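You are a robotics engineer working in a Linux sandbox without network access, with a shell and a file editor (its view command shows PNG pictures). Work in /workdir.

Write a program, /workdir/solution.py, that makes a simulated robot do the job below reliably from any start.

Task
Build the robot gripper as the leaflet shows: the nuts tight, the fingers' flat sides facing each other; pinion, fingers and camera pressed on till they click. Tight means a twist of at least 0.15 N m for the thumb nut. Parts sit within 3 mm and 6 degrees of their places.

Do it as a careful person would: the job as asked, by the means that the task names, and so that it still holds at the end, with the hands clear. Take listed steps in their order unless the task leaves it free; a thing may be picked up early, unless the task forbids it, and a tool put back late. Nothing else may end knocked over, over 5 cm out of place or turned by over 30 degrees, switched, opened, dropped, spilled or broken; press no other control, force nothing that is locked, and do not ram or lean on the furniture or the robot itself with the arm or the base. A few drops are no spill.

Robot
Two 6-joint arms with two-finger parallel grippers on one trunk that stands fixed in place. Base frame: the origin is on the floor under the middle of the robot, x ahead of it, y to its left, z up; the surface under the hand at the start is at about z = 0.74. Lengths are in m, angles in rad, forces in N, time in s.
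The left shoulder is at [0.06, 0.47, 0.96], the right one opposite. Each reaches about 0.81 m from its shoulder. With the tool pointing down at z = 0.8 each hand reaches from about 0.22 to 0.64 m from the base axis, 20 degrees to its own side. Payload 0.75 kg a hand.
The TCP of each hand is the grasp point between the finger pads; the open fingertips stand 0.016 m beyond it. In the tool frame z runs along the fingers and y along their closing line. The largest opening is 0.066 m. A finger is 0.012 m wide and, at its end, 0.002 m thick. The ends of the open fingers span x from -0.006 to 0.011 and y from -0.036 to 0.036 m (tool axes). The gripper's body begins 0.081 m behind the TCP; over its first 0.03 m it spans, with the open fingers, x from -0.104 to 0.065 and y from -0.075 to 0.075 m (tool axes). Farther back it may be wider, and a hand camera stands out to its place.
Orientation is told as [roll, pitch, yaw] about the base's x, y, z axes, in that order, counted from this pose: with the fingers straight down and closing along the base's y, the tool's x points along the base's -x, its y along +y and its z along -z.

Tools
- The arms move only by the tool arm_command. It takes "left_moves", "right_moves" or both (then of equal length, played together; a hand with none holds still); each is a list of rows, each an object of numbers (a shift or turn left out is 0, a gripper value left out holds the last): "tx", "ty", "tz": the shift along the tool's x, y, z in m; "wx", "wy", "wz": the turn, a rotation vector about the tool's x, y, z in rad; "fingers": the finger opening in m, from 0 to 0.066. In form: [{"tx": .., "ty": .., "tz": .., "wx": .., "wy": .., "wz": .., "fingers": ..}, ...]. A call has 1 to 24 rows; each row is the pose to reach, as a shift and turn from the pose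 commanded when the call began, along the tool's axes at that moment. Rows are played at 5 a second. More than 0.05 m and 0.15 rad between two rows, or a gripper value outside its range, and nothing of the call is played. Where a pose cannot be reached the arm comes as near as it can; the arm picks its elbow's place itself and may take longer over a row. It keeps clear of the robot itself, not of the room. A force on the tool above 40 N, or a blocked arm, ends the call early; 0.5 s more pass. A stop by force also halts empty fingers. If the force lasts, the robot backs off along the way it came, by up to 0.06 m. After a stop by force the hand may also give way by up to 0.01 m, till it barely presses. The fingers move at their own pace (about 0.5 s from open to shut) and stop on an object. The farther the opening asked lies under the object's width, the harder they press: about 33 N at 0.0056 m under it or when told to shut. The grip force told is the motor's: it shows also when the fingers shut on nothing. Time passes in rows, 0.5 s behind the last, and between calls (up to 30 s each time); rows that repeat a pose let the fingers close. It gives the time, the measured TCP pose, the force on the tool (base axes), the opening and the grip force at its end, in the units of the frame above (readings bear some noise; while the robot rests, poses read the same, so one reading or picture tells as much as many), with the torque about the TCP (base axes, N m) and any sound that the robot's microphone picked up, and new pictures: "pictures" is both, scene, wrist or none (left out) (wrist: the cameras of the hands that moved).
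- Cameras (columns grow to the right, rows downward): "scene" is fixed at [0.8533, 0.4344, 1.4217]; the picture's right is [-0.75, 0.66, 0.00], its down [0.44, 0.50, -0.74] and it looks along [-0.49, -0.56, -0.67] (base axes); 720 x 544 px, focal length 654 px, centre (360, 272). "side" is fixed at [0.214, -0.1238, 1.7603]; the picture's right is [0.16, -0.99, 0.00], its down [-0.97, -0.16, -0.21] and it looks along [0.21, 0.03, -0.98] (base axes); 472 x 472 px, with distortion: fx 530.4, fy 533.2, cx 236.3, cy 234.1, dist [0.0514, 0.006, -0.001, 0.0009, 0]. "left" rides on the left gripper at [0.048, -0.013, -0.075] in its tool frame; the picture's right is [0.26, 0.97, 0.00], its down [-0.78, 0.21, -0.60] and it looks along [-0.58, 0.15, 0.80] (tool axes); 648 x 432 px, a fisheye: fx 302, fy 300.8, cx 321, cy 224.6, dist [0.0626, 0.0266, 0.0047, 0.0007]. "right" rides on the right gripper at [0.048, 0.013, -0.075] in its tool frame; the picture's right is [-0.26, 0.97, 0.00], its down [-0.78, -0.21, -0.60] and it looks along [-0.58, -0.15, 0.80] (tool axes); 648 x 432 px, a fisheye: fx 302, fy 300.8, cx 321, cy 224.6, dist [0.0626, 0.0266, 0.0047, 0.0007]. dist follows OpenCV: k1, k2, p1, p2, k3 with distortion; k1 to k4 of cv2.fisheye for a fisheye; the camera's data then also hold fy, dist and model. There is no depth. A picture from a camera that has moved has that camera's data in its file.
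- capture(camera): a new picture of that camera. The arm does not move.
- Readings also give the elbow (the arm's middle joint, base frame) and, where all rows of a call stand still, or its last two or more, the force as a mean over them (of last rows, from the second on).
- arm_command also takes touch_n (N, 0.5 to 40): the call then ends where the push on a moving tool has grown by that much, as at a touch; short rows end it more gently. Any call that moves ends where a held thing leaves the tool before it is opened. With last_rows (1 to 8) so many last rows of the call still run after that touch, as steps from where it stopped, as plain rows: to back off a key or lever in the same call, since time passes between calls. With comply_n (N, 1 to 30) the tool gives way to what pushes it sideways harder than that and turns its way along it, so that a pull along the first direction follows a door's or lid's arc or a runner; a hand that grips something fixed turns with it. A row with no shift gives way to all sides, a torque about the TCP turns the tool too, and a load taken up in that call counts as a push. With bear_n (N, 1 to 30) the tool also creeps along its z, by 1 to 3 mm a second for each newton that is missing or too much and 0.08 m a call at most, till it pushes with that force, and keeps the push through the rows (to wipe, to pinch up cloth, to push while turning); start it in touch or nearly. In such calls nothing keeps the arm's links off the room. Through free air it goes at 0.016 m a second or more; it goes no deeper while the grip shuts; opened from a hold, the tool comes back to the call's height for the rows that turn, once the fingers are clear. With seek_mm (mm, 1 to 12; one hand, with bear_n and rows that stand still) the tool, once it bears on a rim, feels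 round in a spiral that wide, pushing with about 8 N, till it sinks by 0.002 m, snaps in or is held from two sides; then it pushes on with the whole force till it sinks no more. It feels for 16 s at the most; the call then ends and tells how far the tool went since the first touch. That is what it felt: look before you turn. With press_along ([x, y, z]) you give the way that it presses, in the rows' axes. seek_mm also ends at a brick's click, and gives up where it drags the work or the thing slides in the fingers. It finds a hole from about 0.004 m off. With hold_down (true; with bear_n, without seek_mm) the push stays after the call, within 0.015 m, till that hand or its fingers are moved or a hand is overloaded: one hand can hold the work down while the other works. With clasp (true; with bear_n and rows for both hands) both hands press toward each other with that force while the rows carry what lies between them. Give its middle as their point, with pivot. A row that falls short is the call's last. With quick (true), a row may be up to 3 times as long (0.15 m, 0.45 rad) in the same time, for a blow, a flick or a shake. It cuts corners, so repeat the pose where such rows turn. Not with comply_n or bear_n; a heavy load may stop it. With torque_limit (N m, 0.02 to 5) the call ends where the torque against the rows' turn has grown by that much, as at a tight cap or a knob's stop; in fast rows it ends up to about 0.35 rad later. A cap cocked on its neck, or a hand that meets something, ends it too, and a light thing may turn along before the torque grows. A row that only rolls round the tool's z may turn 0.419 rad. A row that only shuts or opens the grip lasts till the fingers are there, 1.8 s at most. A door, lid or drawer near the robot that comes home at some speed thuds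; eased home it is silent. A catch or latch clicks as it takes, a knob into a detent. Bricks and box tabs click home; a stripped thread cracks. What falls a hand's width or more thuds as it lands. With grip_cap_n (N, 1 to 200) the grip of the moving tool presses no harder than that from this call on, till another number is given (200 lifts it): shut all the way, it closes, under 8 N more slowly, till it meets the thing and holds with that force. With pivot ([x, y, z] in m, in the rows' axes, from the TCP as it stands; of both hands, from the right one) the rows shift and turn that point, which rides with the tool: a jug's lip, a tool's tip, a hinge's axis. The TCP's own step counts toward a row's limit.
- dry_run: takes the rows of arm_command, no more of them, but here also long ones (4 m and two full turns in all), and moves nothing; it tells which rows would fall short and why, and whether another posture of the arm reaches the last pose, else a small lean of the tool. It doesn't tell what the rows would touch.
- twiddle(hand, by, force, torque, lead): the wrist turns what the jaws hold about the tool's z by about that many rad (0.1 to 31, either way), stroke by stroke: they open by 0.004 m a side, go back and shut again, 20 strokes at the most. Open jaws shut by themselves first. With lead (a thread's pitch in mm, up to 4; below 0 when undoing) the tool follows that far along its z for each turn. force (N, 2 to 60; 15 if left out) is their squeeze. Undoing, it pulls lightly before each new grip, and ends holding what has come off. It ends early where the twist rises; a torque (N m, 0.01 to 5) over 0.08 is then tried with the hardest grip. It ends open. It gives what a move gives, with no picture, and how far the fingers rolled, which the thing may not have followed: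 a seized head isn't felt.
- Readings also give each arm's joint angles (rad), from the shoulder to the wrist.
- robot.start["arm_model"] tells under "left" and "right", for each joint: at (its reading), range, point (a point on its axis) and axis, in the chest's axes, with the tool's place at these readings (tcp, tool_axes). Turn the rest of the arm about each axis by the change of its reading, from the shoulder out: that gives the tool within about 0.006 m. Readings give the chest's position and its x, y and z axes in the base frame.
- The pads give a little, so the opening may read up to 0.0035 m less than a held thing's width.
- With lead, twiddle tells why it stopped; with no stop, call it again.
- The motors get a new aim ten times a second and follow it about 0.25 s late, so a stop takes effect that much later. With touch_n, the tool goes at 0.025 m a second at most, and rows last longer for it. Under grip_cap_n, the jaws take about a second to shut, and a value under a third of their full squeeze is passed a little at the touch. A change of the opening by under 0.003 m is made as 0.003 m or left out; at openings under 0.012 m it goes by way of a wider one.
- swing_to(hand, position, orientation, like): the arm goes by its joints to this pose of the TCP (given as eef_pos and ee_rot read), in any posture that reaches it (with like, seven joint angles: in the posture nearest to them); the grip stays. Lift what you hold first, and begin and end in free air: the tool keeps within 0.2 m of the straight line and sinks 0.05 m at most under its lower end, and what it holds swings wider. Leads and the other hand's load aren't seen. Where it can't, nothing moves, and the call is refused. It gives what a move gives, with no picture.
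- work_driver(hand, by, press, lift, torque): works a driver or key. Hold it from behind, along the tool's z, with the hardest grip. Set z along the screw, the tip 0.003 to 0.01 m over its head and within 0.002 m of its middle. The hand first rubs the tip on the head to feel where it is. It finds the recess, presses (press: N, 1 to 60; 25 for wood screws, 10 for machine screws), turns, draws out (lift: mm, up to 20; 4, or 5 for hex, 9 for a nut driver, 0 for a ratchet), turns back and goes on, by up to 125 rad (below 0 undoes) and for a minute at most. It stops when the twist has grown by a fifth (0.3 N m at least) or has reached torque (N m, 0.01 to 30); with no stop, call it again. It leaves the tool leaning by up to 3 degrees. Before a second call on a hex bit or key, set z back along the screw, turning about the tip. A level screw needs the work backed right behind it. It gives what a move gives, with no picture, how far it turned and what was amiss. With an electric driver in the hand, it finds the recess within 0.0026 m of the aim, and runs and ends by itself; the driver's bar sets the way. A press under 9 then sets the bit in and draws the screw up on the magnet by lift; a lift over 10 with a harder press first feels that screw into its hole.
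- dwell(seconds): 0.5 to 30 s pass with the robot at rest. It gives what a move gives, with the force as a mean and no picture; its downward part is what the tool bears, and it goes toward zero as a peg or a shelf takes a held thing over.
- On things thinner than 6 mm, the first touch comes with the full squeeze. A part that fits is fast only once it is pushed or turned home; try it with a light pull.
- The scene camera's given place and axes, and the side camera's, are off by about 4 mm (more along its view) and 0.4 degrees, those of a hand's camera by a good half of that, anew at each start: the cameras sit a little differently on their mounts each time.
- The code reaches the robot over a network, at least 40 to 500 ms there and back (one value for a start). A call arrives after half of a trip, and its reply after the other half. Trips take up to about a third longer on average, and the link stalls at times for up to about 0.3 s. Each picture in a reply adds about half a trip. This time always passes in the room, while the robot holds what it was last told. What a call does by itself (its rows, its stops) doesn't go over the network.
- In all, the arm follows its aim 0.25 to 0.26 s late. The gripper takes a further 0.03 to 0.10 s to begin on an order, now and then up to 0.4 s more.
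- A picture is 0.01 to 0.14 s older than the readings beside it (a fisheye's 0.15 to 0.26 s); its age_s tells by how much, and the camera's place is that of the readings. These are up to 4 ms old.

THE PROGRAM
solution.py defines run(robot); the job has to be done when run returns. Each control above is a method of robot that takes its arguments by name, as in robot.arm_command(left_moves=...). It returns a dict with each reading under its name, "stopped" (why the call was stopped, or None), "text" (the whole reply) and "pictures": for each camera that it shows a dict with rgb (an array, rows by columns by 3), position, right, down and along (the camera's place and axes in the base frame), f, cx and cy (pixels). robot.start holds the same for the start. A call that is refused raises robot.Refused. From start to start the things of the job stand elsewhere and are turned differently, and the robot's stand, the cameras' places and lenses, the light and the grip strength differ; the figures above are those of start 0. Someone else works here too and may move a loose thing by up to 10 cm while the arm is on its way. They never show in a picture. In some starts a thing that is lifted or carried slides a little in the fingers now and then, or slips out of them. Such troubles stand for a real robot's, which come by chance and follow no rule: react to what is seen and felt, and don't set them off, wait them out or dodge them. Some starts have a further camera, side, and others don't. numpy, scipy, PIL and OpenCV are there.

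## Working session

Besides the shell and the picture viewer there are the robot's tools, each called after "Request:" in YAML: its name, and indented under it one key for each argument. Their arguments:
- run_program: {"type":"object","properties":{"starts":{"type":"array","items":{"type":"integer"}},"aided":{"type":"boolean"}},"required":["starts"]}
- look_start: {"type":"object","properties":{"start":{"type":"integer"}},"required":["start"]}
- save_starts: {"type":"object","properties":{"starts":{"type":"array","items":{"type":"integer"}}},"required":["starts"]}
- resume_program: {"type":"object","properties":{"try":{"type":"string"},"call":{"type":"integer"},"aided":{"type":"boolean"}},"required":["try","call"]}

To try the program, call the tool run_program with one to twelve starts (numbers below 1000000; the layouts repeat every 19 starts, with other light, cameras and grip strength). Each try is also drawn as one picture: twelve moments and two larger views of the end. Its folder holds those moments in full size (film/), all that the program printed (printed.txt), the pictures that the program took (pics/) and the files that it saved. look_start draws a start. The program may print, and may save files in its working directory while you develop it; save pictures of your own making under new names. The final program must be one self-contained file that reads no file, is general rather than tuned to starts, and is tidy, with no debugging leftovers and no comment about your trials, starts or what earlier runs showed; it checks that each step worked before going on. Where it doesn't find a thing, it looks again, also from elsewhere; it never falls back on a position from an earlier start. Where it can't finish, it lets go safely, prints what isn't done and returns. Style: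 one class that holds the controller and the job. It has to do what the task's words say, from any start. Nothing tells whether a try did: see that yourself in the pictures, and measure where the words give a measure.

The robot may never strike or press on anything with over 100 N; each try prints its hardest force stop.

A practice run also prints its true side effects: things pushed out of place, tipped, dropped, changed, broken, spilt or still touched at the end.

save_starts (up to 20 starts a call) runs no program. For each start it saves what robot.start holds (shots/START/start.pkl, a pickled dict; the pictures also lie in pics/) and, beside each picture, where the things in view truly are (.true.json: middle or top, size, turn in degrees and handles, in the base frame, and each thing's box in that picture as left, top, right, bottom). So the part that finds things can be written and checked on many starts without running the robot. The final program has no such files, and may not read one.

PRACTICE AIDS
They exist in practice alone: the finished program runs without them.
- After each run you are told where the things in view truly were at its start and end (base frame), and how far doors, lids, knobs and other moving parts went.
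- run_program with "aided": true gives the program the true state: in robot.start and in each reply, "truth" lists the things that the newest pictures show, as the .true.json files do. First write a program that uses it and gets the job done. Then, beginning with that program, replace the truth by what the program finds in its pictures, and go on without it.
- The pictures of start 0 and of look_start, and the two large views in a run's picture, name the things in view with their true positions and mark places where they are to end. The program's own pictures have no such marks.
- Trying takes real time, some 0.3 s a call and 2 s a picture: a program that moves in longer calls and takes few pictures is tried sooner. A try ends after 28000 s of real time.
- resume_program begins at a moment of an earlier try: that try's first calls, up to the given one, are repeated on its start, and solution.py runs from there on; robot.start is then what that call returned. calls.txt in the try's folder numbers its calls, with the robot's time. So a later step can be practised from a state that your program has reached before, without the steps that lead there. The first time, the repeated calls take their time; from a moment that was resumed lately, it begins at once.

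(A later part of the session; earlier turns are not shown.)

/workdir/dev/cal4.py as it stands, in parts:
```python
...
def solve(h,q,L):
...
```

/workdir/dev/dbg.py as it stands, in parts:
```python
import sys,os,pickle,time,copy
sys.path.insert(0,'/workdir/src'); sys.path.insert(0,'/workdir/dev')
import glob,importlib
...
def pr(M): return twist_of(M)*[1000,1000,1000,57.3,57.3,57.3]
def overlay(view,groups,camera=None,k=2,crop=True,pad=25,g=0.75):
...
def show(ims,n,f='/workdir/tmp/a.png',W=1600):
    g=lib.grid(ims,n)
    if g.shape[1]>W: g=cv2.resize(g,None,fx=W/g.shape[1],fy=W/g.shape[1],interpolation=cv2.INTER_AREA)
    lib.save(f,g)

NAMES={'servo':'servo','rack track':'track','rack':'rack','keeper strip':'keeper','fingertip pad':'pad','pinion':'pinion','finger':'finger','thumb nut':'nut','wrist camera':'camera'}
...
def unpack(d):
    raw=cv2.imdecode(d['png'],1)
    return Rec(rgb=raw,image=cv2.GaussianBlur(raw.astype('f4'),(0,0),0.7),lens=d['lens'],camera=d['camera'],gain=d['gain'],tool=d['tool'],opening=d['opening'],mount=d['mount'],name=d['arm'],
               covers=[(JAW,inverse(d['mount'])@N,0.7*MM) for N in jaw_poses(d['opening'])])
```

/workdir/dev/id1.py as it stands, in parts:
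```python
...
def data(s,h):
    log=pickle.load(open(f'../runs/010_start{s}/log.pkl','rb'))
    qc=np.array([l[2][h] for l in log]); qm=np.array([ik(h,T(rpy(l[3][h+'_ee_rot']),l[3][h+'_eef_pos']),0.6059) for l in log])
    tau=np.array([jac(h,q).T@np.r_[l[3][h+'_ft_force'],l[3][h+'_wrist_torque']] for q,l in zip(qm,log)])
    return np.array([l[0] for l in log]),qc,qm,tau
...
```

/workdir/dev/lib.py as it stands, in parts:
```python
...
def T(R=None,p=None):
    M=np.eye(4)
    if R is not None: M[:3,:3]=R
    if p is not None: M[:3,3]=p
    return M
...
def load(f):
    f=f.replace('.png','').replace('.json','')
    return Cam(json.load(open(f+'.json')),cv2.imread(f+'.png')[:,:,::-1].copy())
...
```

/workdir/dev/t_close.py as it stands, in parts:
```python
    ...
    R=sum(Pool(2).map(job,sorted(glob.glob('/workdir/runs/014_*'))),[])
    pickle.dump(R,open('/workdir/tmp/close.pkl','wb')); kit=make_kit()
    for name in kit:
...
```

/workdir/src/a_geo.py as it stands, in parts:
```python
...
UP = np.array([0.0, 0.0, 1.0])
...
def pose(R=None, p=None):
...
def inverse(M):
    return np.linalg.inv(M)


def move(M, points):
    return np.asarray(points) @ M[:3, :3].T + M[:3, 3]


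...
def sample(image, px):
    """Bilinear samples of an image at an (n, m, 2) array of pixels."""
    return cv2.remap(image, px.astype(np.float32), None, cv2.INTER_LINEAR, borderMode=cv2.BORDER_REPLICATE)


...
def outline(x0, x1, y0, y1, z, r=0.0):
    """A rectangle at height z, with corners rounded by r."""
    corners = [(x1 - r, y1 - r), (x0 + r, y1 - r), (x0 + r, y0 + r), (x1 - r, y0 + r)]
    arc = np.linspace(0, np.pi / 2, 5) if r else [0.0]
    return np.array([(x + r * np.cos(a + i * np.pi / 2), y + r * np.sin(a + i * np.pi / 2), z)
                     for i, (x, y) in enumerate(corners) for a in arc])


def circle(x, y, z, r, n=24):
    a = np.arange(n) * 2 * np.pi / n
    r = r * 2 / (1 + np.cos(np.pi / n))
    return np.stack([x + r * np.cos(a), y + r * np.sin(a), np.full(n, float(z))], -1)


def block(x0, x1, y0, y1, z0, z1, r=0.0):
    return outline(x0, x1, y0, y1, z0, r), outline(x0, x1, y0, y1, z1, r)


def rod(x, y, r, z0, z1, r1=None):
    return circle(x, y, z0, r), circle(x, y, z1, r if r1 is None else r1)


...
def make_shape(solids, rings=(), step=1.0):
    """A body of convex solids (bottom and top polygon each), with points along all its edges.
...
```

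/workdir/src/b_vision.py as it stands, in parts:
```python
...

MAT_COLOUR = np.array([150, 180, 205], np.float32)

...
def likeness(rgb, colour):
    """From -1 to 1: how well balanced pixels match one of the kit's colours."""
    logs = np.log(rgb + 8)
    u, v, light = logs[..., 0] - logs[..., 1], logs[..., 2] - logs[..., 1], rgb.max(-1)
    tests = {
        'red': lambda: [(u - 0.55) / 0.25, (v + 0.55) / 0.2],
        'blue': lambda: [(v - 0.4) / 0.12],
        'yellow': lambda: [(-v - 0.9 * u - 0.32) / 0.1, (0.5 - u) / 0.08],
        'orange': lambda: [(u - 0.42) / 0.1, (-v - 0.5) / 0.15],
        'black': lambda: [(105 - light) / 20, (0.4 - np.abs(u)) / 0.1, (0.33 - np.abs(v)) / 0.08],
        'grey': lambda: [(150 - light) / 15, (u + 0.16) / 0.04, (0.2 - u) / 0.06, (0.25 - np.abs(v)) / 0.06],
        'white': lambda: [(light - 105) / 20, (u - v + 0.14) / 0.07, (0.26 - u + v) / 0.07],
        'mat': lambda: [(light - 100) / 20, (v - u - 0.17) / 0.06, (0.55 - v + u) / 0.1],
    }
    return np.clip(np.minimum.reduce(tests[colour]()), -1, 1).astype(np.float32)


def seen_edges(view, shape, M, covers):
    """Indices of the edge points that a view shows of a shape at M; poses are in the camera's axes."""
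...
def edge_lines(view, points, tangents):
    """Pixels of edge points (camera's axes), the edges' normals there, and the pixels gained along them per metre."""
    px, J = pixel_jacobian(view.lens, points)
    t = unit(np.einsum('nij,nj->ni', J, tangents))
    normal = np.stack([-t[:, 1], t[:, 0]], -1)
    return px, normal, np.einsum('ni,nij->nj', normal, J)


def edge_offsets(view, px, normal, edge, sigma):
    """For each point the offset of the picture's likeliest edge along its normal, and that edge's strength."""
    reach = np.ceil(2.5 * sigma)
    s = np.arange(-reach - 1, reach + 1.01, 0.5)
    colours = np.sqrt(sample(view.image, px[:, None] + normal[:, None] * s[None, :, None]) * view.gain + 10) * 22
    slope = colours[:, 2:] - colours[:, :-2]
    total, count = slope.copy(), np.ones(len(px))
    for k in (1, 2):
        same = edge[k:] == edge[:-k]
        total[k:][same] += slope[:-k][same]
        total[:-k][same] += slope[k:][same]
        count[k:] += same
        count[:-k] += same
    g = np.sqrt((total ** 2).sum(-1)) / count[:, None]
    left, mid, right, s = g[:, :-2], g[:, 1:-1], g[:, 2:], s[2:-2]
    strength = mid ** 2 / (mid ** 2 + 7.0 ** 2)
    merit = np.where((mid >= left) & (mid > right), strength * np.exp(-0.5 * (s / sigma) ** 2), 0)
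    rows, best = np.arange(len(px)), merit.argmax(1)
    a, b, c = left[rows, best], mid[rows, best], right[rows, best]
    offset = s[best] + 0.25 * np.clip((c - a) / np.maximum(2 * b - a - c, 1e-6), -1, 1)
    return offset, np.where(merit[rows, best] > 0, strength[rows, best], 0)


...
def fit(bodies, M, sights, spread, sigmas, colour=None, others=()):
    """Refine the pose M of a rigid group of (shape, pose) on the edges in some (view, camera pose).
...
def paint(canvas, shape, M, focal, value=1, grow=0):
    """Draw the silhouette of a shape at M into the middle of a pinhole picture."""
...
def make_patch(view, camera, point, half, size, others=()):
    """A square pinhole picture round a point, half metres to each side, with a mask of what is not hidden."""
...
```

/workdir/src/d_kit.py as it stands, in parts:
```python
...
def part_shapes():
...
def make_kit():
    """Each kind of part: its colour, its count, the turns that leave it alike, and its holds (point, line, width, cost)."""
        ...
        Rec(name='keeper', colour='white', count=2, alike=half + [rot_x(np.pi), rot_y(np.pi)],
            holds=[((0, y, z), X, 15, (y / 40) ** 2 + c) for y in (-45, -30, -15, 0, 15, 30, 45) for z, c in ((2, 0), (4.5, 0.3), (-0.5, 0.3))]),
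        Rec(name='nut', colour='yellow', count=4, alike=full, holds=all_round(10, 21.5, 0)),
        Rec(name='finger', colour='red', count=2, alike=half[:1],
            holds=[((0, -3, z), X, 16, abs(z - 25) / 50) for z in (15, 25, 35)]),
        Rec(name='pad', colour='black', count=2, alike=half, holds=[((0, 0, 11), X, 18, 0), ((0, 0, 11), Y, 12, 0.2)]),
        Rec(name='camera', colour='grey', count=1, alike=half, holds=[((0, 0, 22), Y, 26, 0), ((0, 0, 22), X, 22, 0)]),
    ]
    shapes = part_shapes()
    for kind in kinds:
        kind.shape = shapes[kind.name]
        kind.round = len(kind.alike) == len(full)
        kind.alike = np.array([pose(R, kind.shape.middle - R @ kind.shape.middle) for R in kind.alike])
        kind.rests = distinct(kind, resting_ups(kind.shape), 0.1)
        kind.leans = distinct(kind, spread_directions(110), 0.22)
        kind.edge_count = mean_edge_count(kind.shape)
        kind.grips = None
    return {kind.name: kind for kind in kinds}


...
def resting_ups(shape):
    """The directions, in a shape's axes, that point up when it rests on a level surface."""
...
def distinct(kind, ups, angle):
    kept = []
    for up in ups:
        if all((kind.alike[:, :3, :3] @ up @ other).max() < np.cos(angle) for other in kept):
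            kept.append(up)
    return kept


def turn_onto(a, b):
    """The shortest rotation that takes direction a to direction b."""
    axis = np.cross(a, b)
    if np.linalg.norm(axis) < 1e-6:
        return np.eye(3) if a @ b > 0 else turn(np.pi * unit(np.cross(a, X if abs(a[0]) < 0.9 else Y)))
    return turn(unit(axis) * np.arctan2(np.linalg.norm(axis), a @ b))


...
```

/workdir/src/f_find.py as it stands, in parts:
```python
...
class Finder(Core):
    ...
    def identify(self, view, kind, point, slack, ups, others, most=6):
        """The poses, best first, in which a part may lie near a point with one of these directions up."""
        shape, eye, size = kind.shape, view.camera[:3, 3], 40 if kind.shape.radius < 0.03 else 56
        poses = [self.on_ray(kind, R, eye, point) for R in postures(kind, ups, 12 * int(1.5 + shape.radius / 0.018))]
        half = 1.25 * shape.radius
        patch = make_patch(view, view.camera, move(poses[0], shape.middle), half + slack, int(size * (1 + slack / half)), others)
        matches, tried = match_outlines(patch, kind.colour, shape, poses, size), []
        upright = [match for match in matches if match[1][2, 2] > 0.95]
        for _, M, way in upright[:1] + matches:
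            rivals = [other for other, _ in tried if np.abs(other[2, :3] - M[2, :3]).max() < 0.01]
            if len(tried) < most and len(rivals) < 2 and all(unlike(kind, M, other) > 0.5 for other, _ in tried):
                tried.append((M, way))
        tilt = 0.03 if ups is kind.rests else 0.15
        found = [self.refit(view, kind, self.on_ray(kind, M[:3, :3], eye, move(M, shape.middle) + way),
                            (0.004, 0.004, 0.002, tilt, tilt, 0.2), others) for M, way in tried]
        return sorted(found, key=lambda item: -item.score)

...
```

```bash
cd /workdir; cat > dev/t_show.py <<'E'
import sys; sys.path.insert(0,'/workdir/dev')
from dbg import *
R=pickle.load(open('/workdir/tmp/close.pkl','rb')); kit=make_kit(); ims=[]
thr=float(sys.argv[2])
for n,t,d,H,dt in R:
    k=kit[NAMES[t['name']]]
    if k.name in sys.argv[1].split(',') and H[0][1]<thr and len(ims)<18:
        v=unpack(d); im=overlay(v,[[(k.shape,H[0][0])]],k=2,pad=22); im=cv2.resize(im,None,fx=260/max(im.shape[:2]),fy=260/max(im.shape[:2]),interpolation=cv2.INTER_AREA)
        cv2.putText(im,'%d t%d %.2f'%(n,t['tilt'],H[0][1]),(2,12),0,0.45,(255,0,0)); ims.append(im)
show(ims,6)
E
python dev/t_show.py servo,track,keeper,pad,nut 0.75
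```

```text
(no output)
```

View /workdir/tmp/a.png

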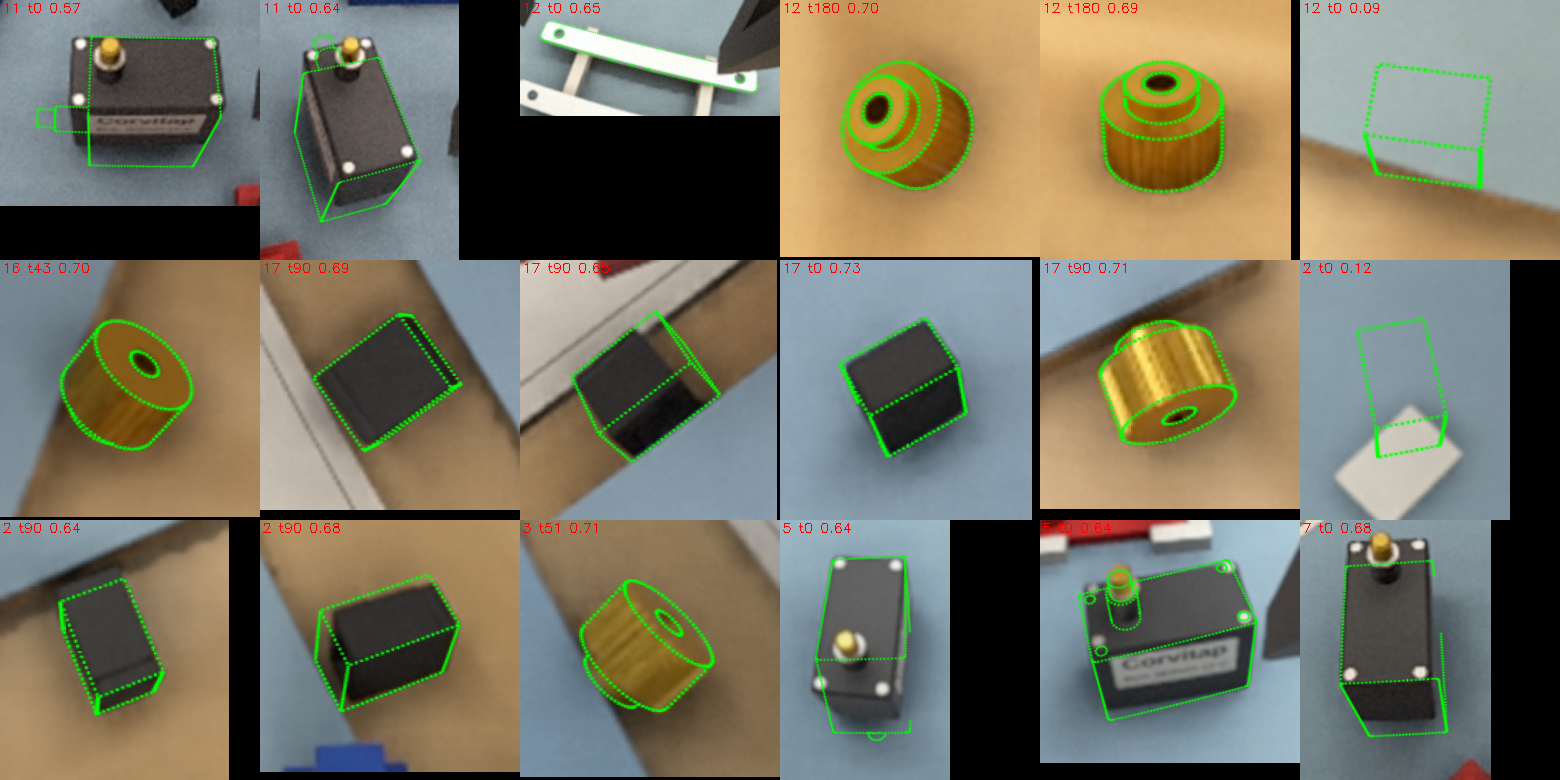

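```bash
cd /workdir; cat > dev/col2.py <<'E'
import sys; sys.path.insert(0,'/workdir/dev')
from dbg import *
R=pickle.load(open('/workdir/tmp/close.pkl','rb')); kit=make_kit(); D={}
for n,t,d,H,dt in R:
    k=kit[NAMES[t['name']]]
    if H[0][2]>0.55 and (H[0][1]>0.72 or k.name=='nut'):
        v=unpack(d); M=H[0][0]; p=make_patch(v,v.camera,move(M,k.shape.middle),1.3*k.shape.radius,96)
        inner=paint(np.zeros((96,96),'u1'),k.shape,inverse(p.camera)@M,p.focal); K=lambda n:np.ones((n,n),'u1')
        a=(cv2.erode(inner,K(5))>0)&p.free; b=(cv2.dilate(inner,K(13))>0)&(cv2.dilate(inner,K(5))==0)&p.free
        D.setdefault(k.colour,[[],[]]); D[k.colour][0].append(p.rgb[a]); D[k.colour][1].append(p.rgb[b])
pickle.dump(D,open('/workdir/tmp/col.pkl','wb'))
ims=[]
def hist(x,y,rx,ry): 
    h=np.histogram2d(y,x,bins=300,range=[ry,rx])[0][::-1]; return np.clip(np.log1p(h)/np.log1p(h.max())*400,0,255)
for c,(A,B) in D.items():
    A,B=np.vstack(A),np.vstack(B); print(c,(likeness(A,c)>0).mean().round(3),(likeness(B,c)>0).mean().round(3))
    if c in('red','blue'): continue
    f=lambda P:(np.log(P[:,0]+8)-np.log(P[:,1]+8),np.log(P[:,2]+8)-np.log(P[:,1]+8),P.max(1))
    (u,v,l),(u2,v2,l2)=f(A),f(B)
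    if c in('orange','yellow'): X,Y,X2,Y2,rx,ry=u,v,u2,v2,(-0.5,1),(-2.5,0.5)
    else: X,Y,X2,Y2,rx,ry=u-v,l,u2-v2,l2,(-0.75,0.75),(0,300)
    im=np.ascontiguousarray(np.stack([hist(X,Y,rx,ry),hist(X2,Y2,rx,ry),np.zeros((300,300))],-1).astype('u1'))
    for i in range(0,300,50):
        cv2.putText(im,'%.2f'%(rx[0]+(rx[1]-rx[0])*i/300),(i,295),0,0.35,(255,255,255)); cv2.putText(im,'%.1f'%(ry[1]-(ry[1]-ry[0])*i/300),(0,i+9),0,0.35,(255,255,255))
        im[::4,i]=120; im[i,::4]=120
    cv2.putText(im,c,(120,12),0,0.5,(255,255,255)); ims.append(im)
show(ims,5)
E
python dev/col2.py
```

```text
white 0.949 0.045
grey 0.948 0.009
black 0.967 0.039
yellow 0.961 0.0
red 1.0 0.006
blue 1.0 0.0
orange 0.911 0.0
```

View /workdir/tmp/a.png

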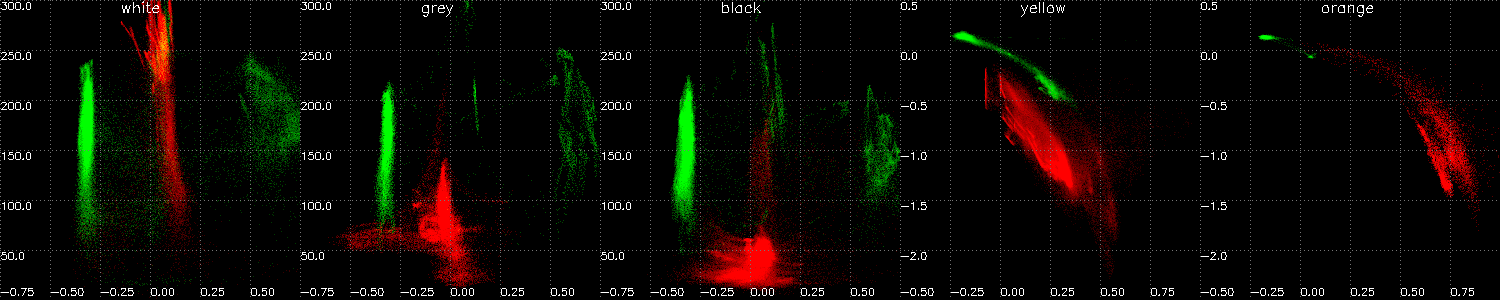

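```bash
cd /workdir; python - <<'E'
s=open('src/b_vision.py').read()
a=s.index("        'yellow': lambda"); b=s.index("        'mat': lambda")
s=s[:a]+'''        'yellow': lambda: [(-v - 0.9 * u - 0.32) / 0.1, (0.36 - 0.15 * v - u) / 0.08],
        'orange': lambda: [(u - 0.34 + 0.15 * v) / 0.08, (-v - 0.35) / 0.15],
        'black': lambda: [(np.maximum(58, 118 - 190 * np.abs(u - v)) - light) / 15, (0.4 - np.abs(u)) / 0.1],
        'grey': lambda: [(np.clip(300 - 1300 * np.abs(u - v + 0.04), 58, 165) - light) / 15, (0.3 - np.abs(u)) / 0.1],
        'white': lambda: [(light - 90) / 20, (u - v + 0.14) / 0.07, (0.28 - u + v) / 0.07],
'''+s[b:]
open('src/b_vision.py','w').write(s)
s=open('src/f_find.py').read()
s=s.replace('''        upright = [match for match in matches if match[1][2, 2] > 0.95]
        for _, M, way in upright[:1] + matches:
''','''        upright = [match for match in matches if match[1][2, 2] > 0.95]
        reverse = [match for match in upright if match[1][:2, 0] @ upright[0][1][:2, 0] < -0.5]
        for _, M, way in upright[:1] + reverse[:1] + matches:
''')
open('src/f_find.py','w').write(s)
s=open('src/d_kit.py').read()
s=s.replace("        kind.rests = distinct(kind, resting_ups(kind.shape), 0.1)\n","        kind.rests = distinct(kind, resting_ups(solid.get(kind.name, kind.shape)), 0.1)\n")
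s=s.replace("    shapes = part_shapes()\n","    shapes, solid = part_shapes(), {'pinion': make_shape([rod(0, 0, 9, 0, 2), rod(0, 0, 6, 2, 16)])}\n")
open('src/d_kit.py','w').write(s)
E
python dev/t_close.py servo,pad,pinion,camera,keeper,track;python dev/t_show.py servo,track,keeper,pad,camera,pinion 0.745
```

```text
servo 24 0.40s score [0.71 0.8  0.92] margin [0.01 0.03 0.08] ['11:t0->87 0.70']
track 24 0.38s score [0.97 1.06 1.1 ] margin [0.07 0.13 0.17] []
pinion 24 0.10s score [0.74 0.76 0.81] margin [0.03 0.12 0.21] []
keeper 48 0.22s score [0.66 0.8  0.95] margin [0.06 0.19 0.38] ['8:t0->88 0.71']
pad 48 0.16s score [0.07 0.85 0.95] margin [0.01 0.1  0.21] []
camera 24 0.23s score [0.81 0.84 0.93] margin [0.01 0.05 0.06] []
```

View /workdir/tmp/a.png

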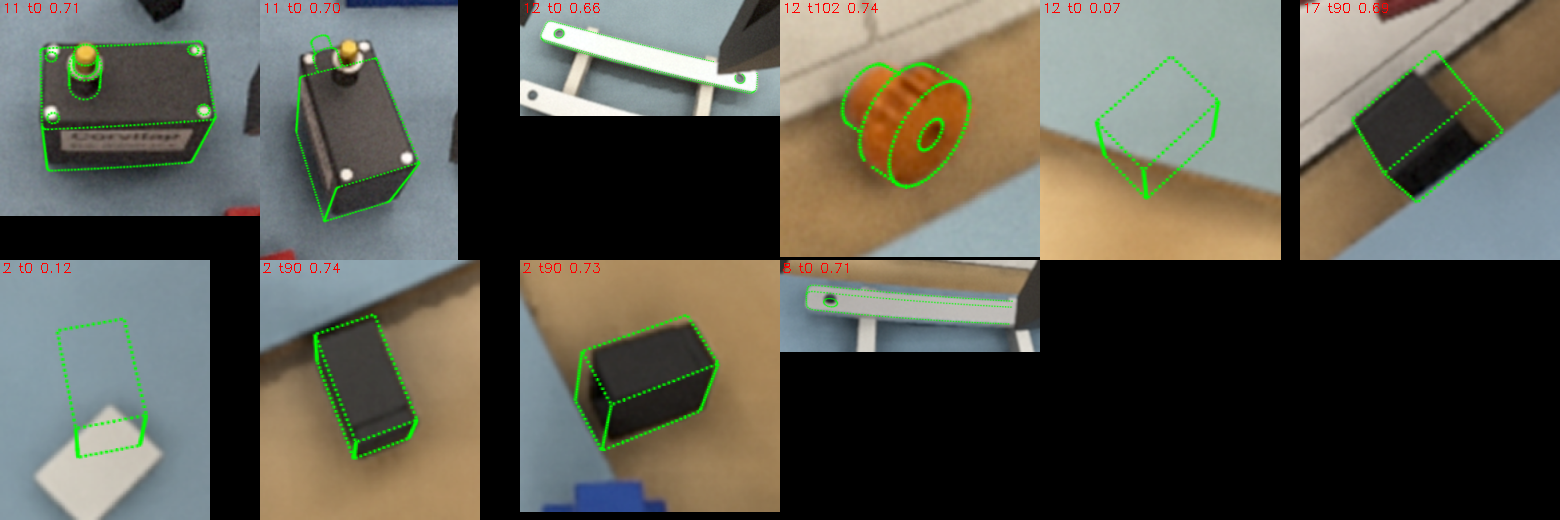

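```bash
cd /workdir; python dev/t_close.py all >/dev/null; cat > dev/t_z.py <<'E'
import sys; sys.path.insert(0,'/workdir/dev')
from dbg import *
R=pickle.load(open('/workdir/tmp/close.pkl','rb')); kit=make_kit(); rows={}
B={int(r.split('start')[1]):pickle.load(open(r+'/data.pkl','rb'))[0] for r in glob.glob('/workdir/runs/014_*')}
P={}
for n,t,d,H,dt in R:
    k=kit[NAMES[t['name']]]
    if H[0][1]>0.8 and t['tilt']<15 and t['foot_top_z'][0]>0.745:
        v=unpack(d); f=fit([(k.shape,np.eye(4))],H[0][0],[(v,v.camera)],(0.01,0.01,0.01,0.03,0.03,0.1),(2,1.5,1.5,1,1,1))
        m=move(f.pose,k.shape.middle); z=(move(f.pose,k.shape.corners)[:,2].min()-B[n][2,3]-0.012*(k.name=='keeper'))*1e3
        rows.setdefault((n,d['arm']),[]).append(z); rows.setdefault((99,k.name),[]).append(z)
        P.setdefault((n,tuple(t['centre'])),[]).append((H[0][0]@np.r_[k.shape.middle,1])[:3])
for k in sorted(rows): print(k,'z %.1f +- %.1f'%(np.median(rows[k]),np.std(rows[k])),end=' | ' if k[1]=='left' else '\n')
for n in sorted(B):
    d=np.array([np.linalg.norm((p[0]-p[1])[:2]) for (m,_),p in P.items() if m==n and len(p)==2])*1e3
    e=np.array([p[0]-c for (m,c),p in P.items() if m==n])*1e3
    print(n,'pair xy',np.median(d).round(1),d.max().round(1),'err',e.mean(0).round(1),e.std(0).round(1),pr(B[n])[[2,5]])
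E
python dev/t_z.py
```

```text
(1, 'left') z -1.6 +- 1.4 | (1, 'right') z -1.8 +- 2.0
(2, 'left') z -2.8 +- 3.2 | (2, 'right') z -1.6 +- 2.0
(3, 'left') z -1.2 +- 3.0 | (3, 'right') z -3.1 +- 2.9
(4, 'left') z -1.9 +- 3.1 | (4, 'right') z -2.4 +- 2.2
(5, 'left') z 0.7 +- 3.0 | (5, 'right') z -2.5 +- 2.6
(7, 'left') z -2.3 +- 1.9 | (7, 'right') z -2.3 +- 2.7
(8, 'left') z 0.7 +- 4.0 | (8, 'right') z -2.3 +- 2.3
(11, 'left') z -1.6 +- 3.7 | (11, 'right') z -1.4 +- 2.0
(12, 'left') z -0.8 +- 2.2 | (12, 'right') z -2.5 +- 2.9
(14, 'left') z -2.3 +- 3.6 | (14, 'right') z -2.8 +- 2.2
(16, 'left') z -0.5 +- 0.5 | (16, 'right') z -4.5 +- 2.6
(17, 'left') z -0.5 +- 2.9 | (17, 'right') z -2.0 +- 2.0
(99, 'camera') z -3.9 +- 0.8
(99, 'finger') z -4.5 +- 1.2
(99, 'keeper') z -0.6 +- 1.4
(99, 'nut') z -1.4 +- 1.5
(99, 'pad') z -6.4 +- 1.6
(99, 'pinion') z -8.5 +- 1.2
(99, 'rack') z -1.7 +- 0.7
(99, 'servo') z -0.7 +- 0.7
(99, 'track') z 0.6 +- 0.8
1 pair xy 1.0 2.1 err [-4.2  6.1 -3.3] [3.  1.6 1.2] [747.92   0.59]
2 pair xy 0.8 2.1 err [-0.9  1.3 -1.9] [0.9 1.  1.6] [749.36   0.03]
3 pair xy 0.9 2.4 err [-1.  -0.3 -2.5] [0.7 0.7 1.7] [749.47  -0.23]
4 pair xy 0.9 2.3 err [ 7.1 -1.8 -3. ] [2.1 1.3 1.6] [748.69  -0.56]
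5 pair xy 1.1 2.2 err [-9.9 -3.9 -2.3] [2.3 1.5 2.1] [749.01  -0.42]
7 pair xy 1.0 2.5 err [-5.   2.5 -2. ] [1.8 1.  1.3] [749.41   0.45]
8 pair xy 0.6 1.7 err [-5.7 -6.7 -2.1] [3.5 1.3 2. ] [748.56  -0.69]
11 pair xy 1.0 3.1 err [ 1.3 -2.1 -1.2] [0.7 0.8 1.6] [749.27   0.05]
12 pair xy 1.3 2.5 err [ 0.2 -2.1 -2.8] [1.6 1.2 2.2] [748.1  -0.9]
14 pair xy 1.1 2.4 err [ 6.2 -3.2 -3.8] [2.3 1.5 1.8] [747.57  -0.6 ]
16 pair xy 1.5 2.2 err [ 5.9  4.9 -3.1] [2.7 1.5 1.8] [748.41   0.53]
17 pair xy 0.9 2.0 err [-3.2 -2.6 -1.8] [1.7 0.9 1.6] [749.32  -0.25]
```

```bash
cd /workdir; python - <<'E'
s=open('src/b_vision.py').read()
s=s.replace('''    colours = np.sqrt(sample(view.image, px[:, None] + normal[:, None] * s[None, :, None]) * view.gain + 10) * 22
    slope''','''    colours = sample(view.image, px[:, None] + normal[:, None] * s[None, :, None]) * view.gain
    level = colours.mean(-1)[:, 2:-2]
    colours = (colours / 128) ** GAMMA[0] * 128 / GAMMA[0]
    slope''')
s=s.replace('''    strength = mid ** 2 / (mid ** 2 + 7.0 ** 2)
''','''    strength = mid ** 2 / (mid ** 2 + 0.4 * (level + 10) * (level / 128 + 0.01) ** (2 * GAMMA[0] - 2))
''')
s=s.replace("MAT_COLOUR =","GAMMA = [1.0]\nMAT_COLOUR =")
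open('src/b_vision.py','w').write(s)
E
cat > dev/t_z.py <<'E'
import sys; sys.path.insert(0,'/workdir/dev')
from dbg import *
R=pickle.load(open('/workdir/tmp/close.pkl','rb')); kit=make_kit()
B={int(r.split('start')[1]):pickle.load(open(r+'/data.pkl','rb'))[0] for r in glob.glob('/workdir/runs/014_*')}
R=[(n,t,unpack(d),H) for n,t,d,H,dt in R if H[0][1]>0.8 and t['tilt']<15 and t['foot_top_z'][0]>0.745][::2]
for g in map(float,sys.argv[1:]):
    GAMMA[0]=g; rows={}
    for n,t,v,H in R:
        k=kit[NAMES[t['name']]]
        f=fit([(k.shape,np.eye(4))],H[0][0],[(v,v.camera)],(0.01,0.01,0.01,0.03,0.03,0.1),(2,1.5,1.5,1,1,1))
        z=(move(f.pose,k.shape.corners)[:,2].min()-0.75-0.012*(k.name=='keeper'))*1e3
        rows.setdefault(k.name,[]).append((z,f.support))
    print(g,' '.join('%s %.1f+-%.1f (%.2f)'%(k,np.median(x,0)[0],np.std(x,0)[0],np.mean(x,0)[1]) for k,x in sorted(rows.items())))
E
python dev/t_z.py 0.5 1 1.5 2.2
```

```text
0.5 camera -5.5+-1.1 (0.71) finger -6.2+-1.1 (0.75) keeper -1.5+-1.7 (0.81) nut -2.7+-1.8 (0.79) pad -8.2+-1.7 (0.76) pinion -10.2+-1.4 (0.59) rack -2.8+-1.1 (0.70) servo -2.2+-1.1 (0.74) track -0.2+-0.8 (0.79)
1.0 camera -4.8+-1.1 (0.70) finger -3.1+-1.2 (0.74) keeper -2.2+-1.7 (0.86) nut -1.4+-1.2 (0.84) pad -6.2+-1.9 (0.74) pinion -7.8+-1.2 (0.62) rack -2.1+-0.9 (0.72) servo -1.1+-1.1 (0.76) track -0.3+-0.8 (0.84)
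1.5 camera -4.2+-1.1 (0.69) finger -1.1+-1.3 (0.75) keeper -2.9+-1.9 (0.85) nut -0.8+-1.1 (0.83) pad -4.6+-2.1 (0.72) pinion -6.8+-1.3 (0.64) rack -1.7+-0.9 (0.71) servo -0.4+-1.2 (0.76) track -0.5+-0.9 (0.84)
2.2 camera -3.6+-1.1 (0.66) finger 1.0+-1.4 (0.74) keeper -4.1+-2.0 (0.81) nut -0.9+-1.5 (0.77) pad -2.3+-2.3 (0.69) pinion -6.3+-1.1 (0.61) rack -1.3+-0.9 (0.69) servo 0.4+-1.2 (0.73) track -0.9+-0.9 (0.80)
```

```bash
cd /workdir; python - <<'E'
s=open('src/b_vision.py').read()
s=s.replace("GAMMA = [1.0]\n","").replace("colours = (colours / 128) ** GAMMA[0] * 128 / GAMMA[0]","colours = (colours / 128) ** 1.4 * 91")
s=s.replace("(level / 128 + 0.01) ** (2 * GAMMA[0] - 2))","(level / 128 + 0.01) ** 0.8)")
open('src/b_vision.py','w').write(s)
E
cat > dev/t_dim.py <<'E'
import sys; sys.path.insert(0,'/workdir/dev')
from dbg import *
R=pickle.load(open('/workdir/tmp/close.pkl','rb')); kit=make_kit()
MK={'pad':(lambda a,b,h,r:make_shape([block(-a,a,-b,b,0,h,r)]),[9,6,22,0.7]),
 'camera':(lambda a,b,z0,z1,r,rl,zl,ri:make_shape([block(-a,a,-b,b,z0,z1,r),block(-4,4,-6,6,0,z0),rod(0,0,rl,z1,zl)],[(circle(0,0,zl,ri),1)]),[10.9,13,11.3,34.7,1.5,7,43,4.7]),
 'pinion':(lambda r,h,r2,h2:make_shape([rod(0,0,r,0,h),rod(0,0,r2,h,h2)]),[10.4,7.2,6.5,16]),
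 'nut':(lambda r,h,ri:make_shape([rod(0,0,r,4,h),rod(0,0,6.5,0,4)],[(circle(0,0,h,ri),1)]),[10.75,16,3.1]),
 'finger':(lambda a,b,h,y1,h2,ta,t0,t1,h3:make_shape([block(-a,a,-b,b,0,h),(outline(-a,a,-b,b,h),outline(-a,a,-b,y1,h2)),block(-ta,ta,t0,t1,h2,h3)]),[8,9,11,-0.3,48,5.45,-7.1,-2.2,65])}
name=sys.argv[1]; mk,p=MK[name]; p=np.array(p,float)
B={int(r.split('start')[1]):pickle.load(open(r+'/data.pkl','rb'))[0] for r in glob.glob('/workdir/runs/014_*')}
R=[[unpack(d),H[0][0]] for n,t,d,H,dt in R if NAMES[t['name']]==name and H[0][1]>0.75 and t['tilt']<15 and t['foot_top_z'][0]>0.745 and H[0][0][2,2]>0.9][:24]
z0=0.7492
for it in range(4):
    sh=mk(*p); A=np.eye(len(p))*4; b=np.zeros(len(p)); sup=[]
    ds=[mk(*(p+0.02*e)) for e in np.eye(len(p))]
    from scipy.spatial import cKDTree
    D=[]
    for d in ds:
        i=cKDTree(d.points).query(sh.points)[1]; dd=d.points[i]-sh.points; dd-=sh.tangents*(dd*sh.tangents).sum(1)[:,None]; dd[np.linalg.norm(dd,axis=1)>1e-4]=0; D.append(dd/0.02)
    for r in R:
        v,M=r; M=pose(turn_onto(M[:3,2],UP)@M[:3,:3],M[:3,3]); e=v.camera[:3,3]; M[:3,3]=e+(M[:3,3]-e)*(z0-e[2])/(M[2,3]-e[2])
        f=fit([(sh,np.eye(4))],M,[(v,v.camera)],(0.003,0.003,1e-6,1e-5,1e-5,0.1),(1.5,1,1,1)); r[1]=M=f.pose; sup.append(f.support)
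        N=inverse(v.camera)@M; i=seen_edges(v,sh,N,v.covers); px,nn,g=edge_lines(v,move(N,sh.points[i]),sh.tangents[i]@N[:3,:3].T)
        o,w=edge_offsets(v,px,nn,sh.edge[i],1.0); w=w/(1+(o/0.6)**2); g=g@N[:3,:3]
        J=np.stack([(g*d[i]).sum(1) for d in D],1); K=np.c_[g[:,:2],np.cross(sh.points[i],g)[:,2]]
        J=J-K@np.linalg.solve(K.T@(K*w[:,None])+1e-3*np.eye(3),K.T@(J*w[:,None]))
        A+=J.T@(J*w[:,None]); b+=J.T@(w*o)
    print(name,p,np.mean(sup).round(3)); p=p+np.linalg.solve(A,b)
E
for k in pad camera pinion nut finger; do python dev/t_dim.py $k | sed -n '1p;4p'; done
```

```text
pad [ 9.   6.  22.   0.7] 0.686
camera [10.9 13.  11.3 34.7  1.5  7.  43.   4.7] 0.602
camera [10.68 12.73 11.58 34.06  1.14  6.91 42.81  4.57] 0.694
pinion [10.4  7.2  6.5 16. ] 0.558
pinion [10.35  5.61  6.28 14.88] 0.642
nut [10.75 16.    3.1 ] 0.788
nut [10.67 16.17  3.08] 0.797
finger [ 8.    9.   11.   -0.3  48.    5.45 -7.1  -2.2  65.  ] 0.715
finger [ 7.92  8.92 12.   -0.05 47.89  5.4  -6.86 -2.1  64.65] 0.736Traceback (most recent call last):
  File "/workdir/dev/t_dim.py", line 24, in <module>
    o,w=edge_offsets(v,px,nn,sh.edge[i],1.0); w=w/(1+(o/0.6)**2); g=g@N[:3,:3]
        ~~~~~~~~~~~~^^^^^^^^^^^^^^^^^^^^^^^^
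  File "/workdir/src/b_vision.py", line 76, in edge_offsets
    colours = sample(view.image, px[:, None] + normal[:, None] * s[None, :, None]) * view.gain
              ~~~~~~^^^^^^^^^^^^^^^^^^^^^^^^^^^^^^^^^^^^^^^^^^^^^^^^^^^^^^^^^^^^^^
  File "/workdir/src/a_geo.py", line 131, in sample
    return cv2.remap(image, px.astype(np.float32), None, cv2.INTER_LINEAR, borderMode=cv2.BORDER_REPLICATE)
           ~~~~~~~~~^^^^^^^^^^^^^^^^^^^^^^^^^^^^^^^^^^^^^^^^^^^^^^^^^^^^^^^^^^^^^^^^^^^^^^^^^^^^^^^^^^^^^^^
cv2.error: OpenCV(4.12.0) /io/opencv/modules/imgproc/src/imgwarp.cpp:1703: error: (-215:Assertion failed) !_map1.empty() in function 'remap'
```

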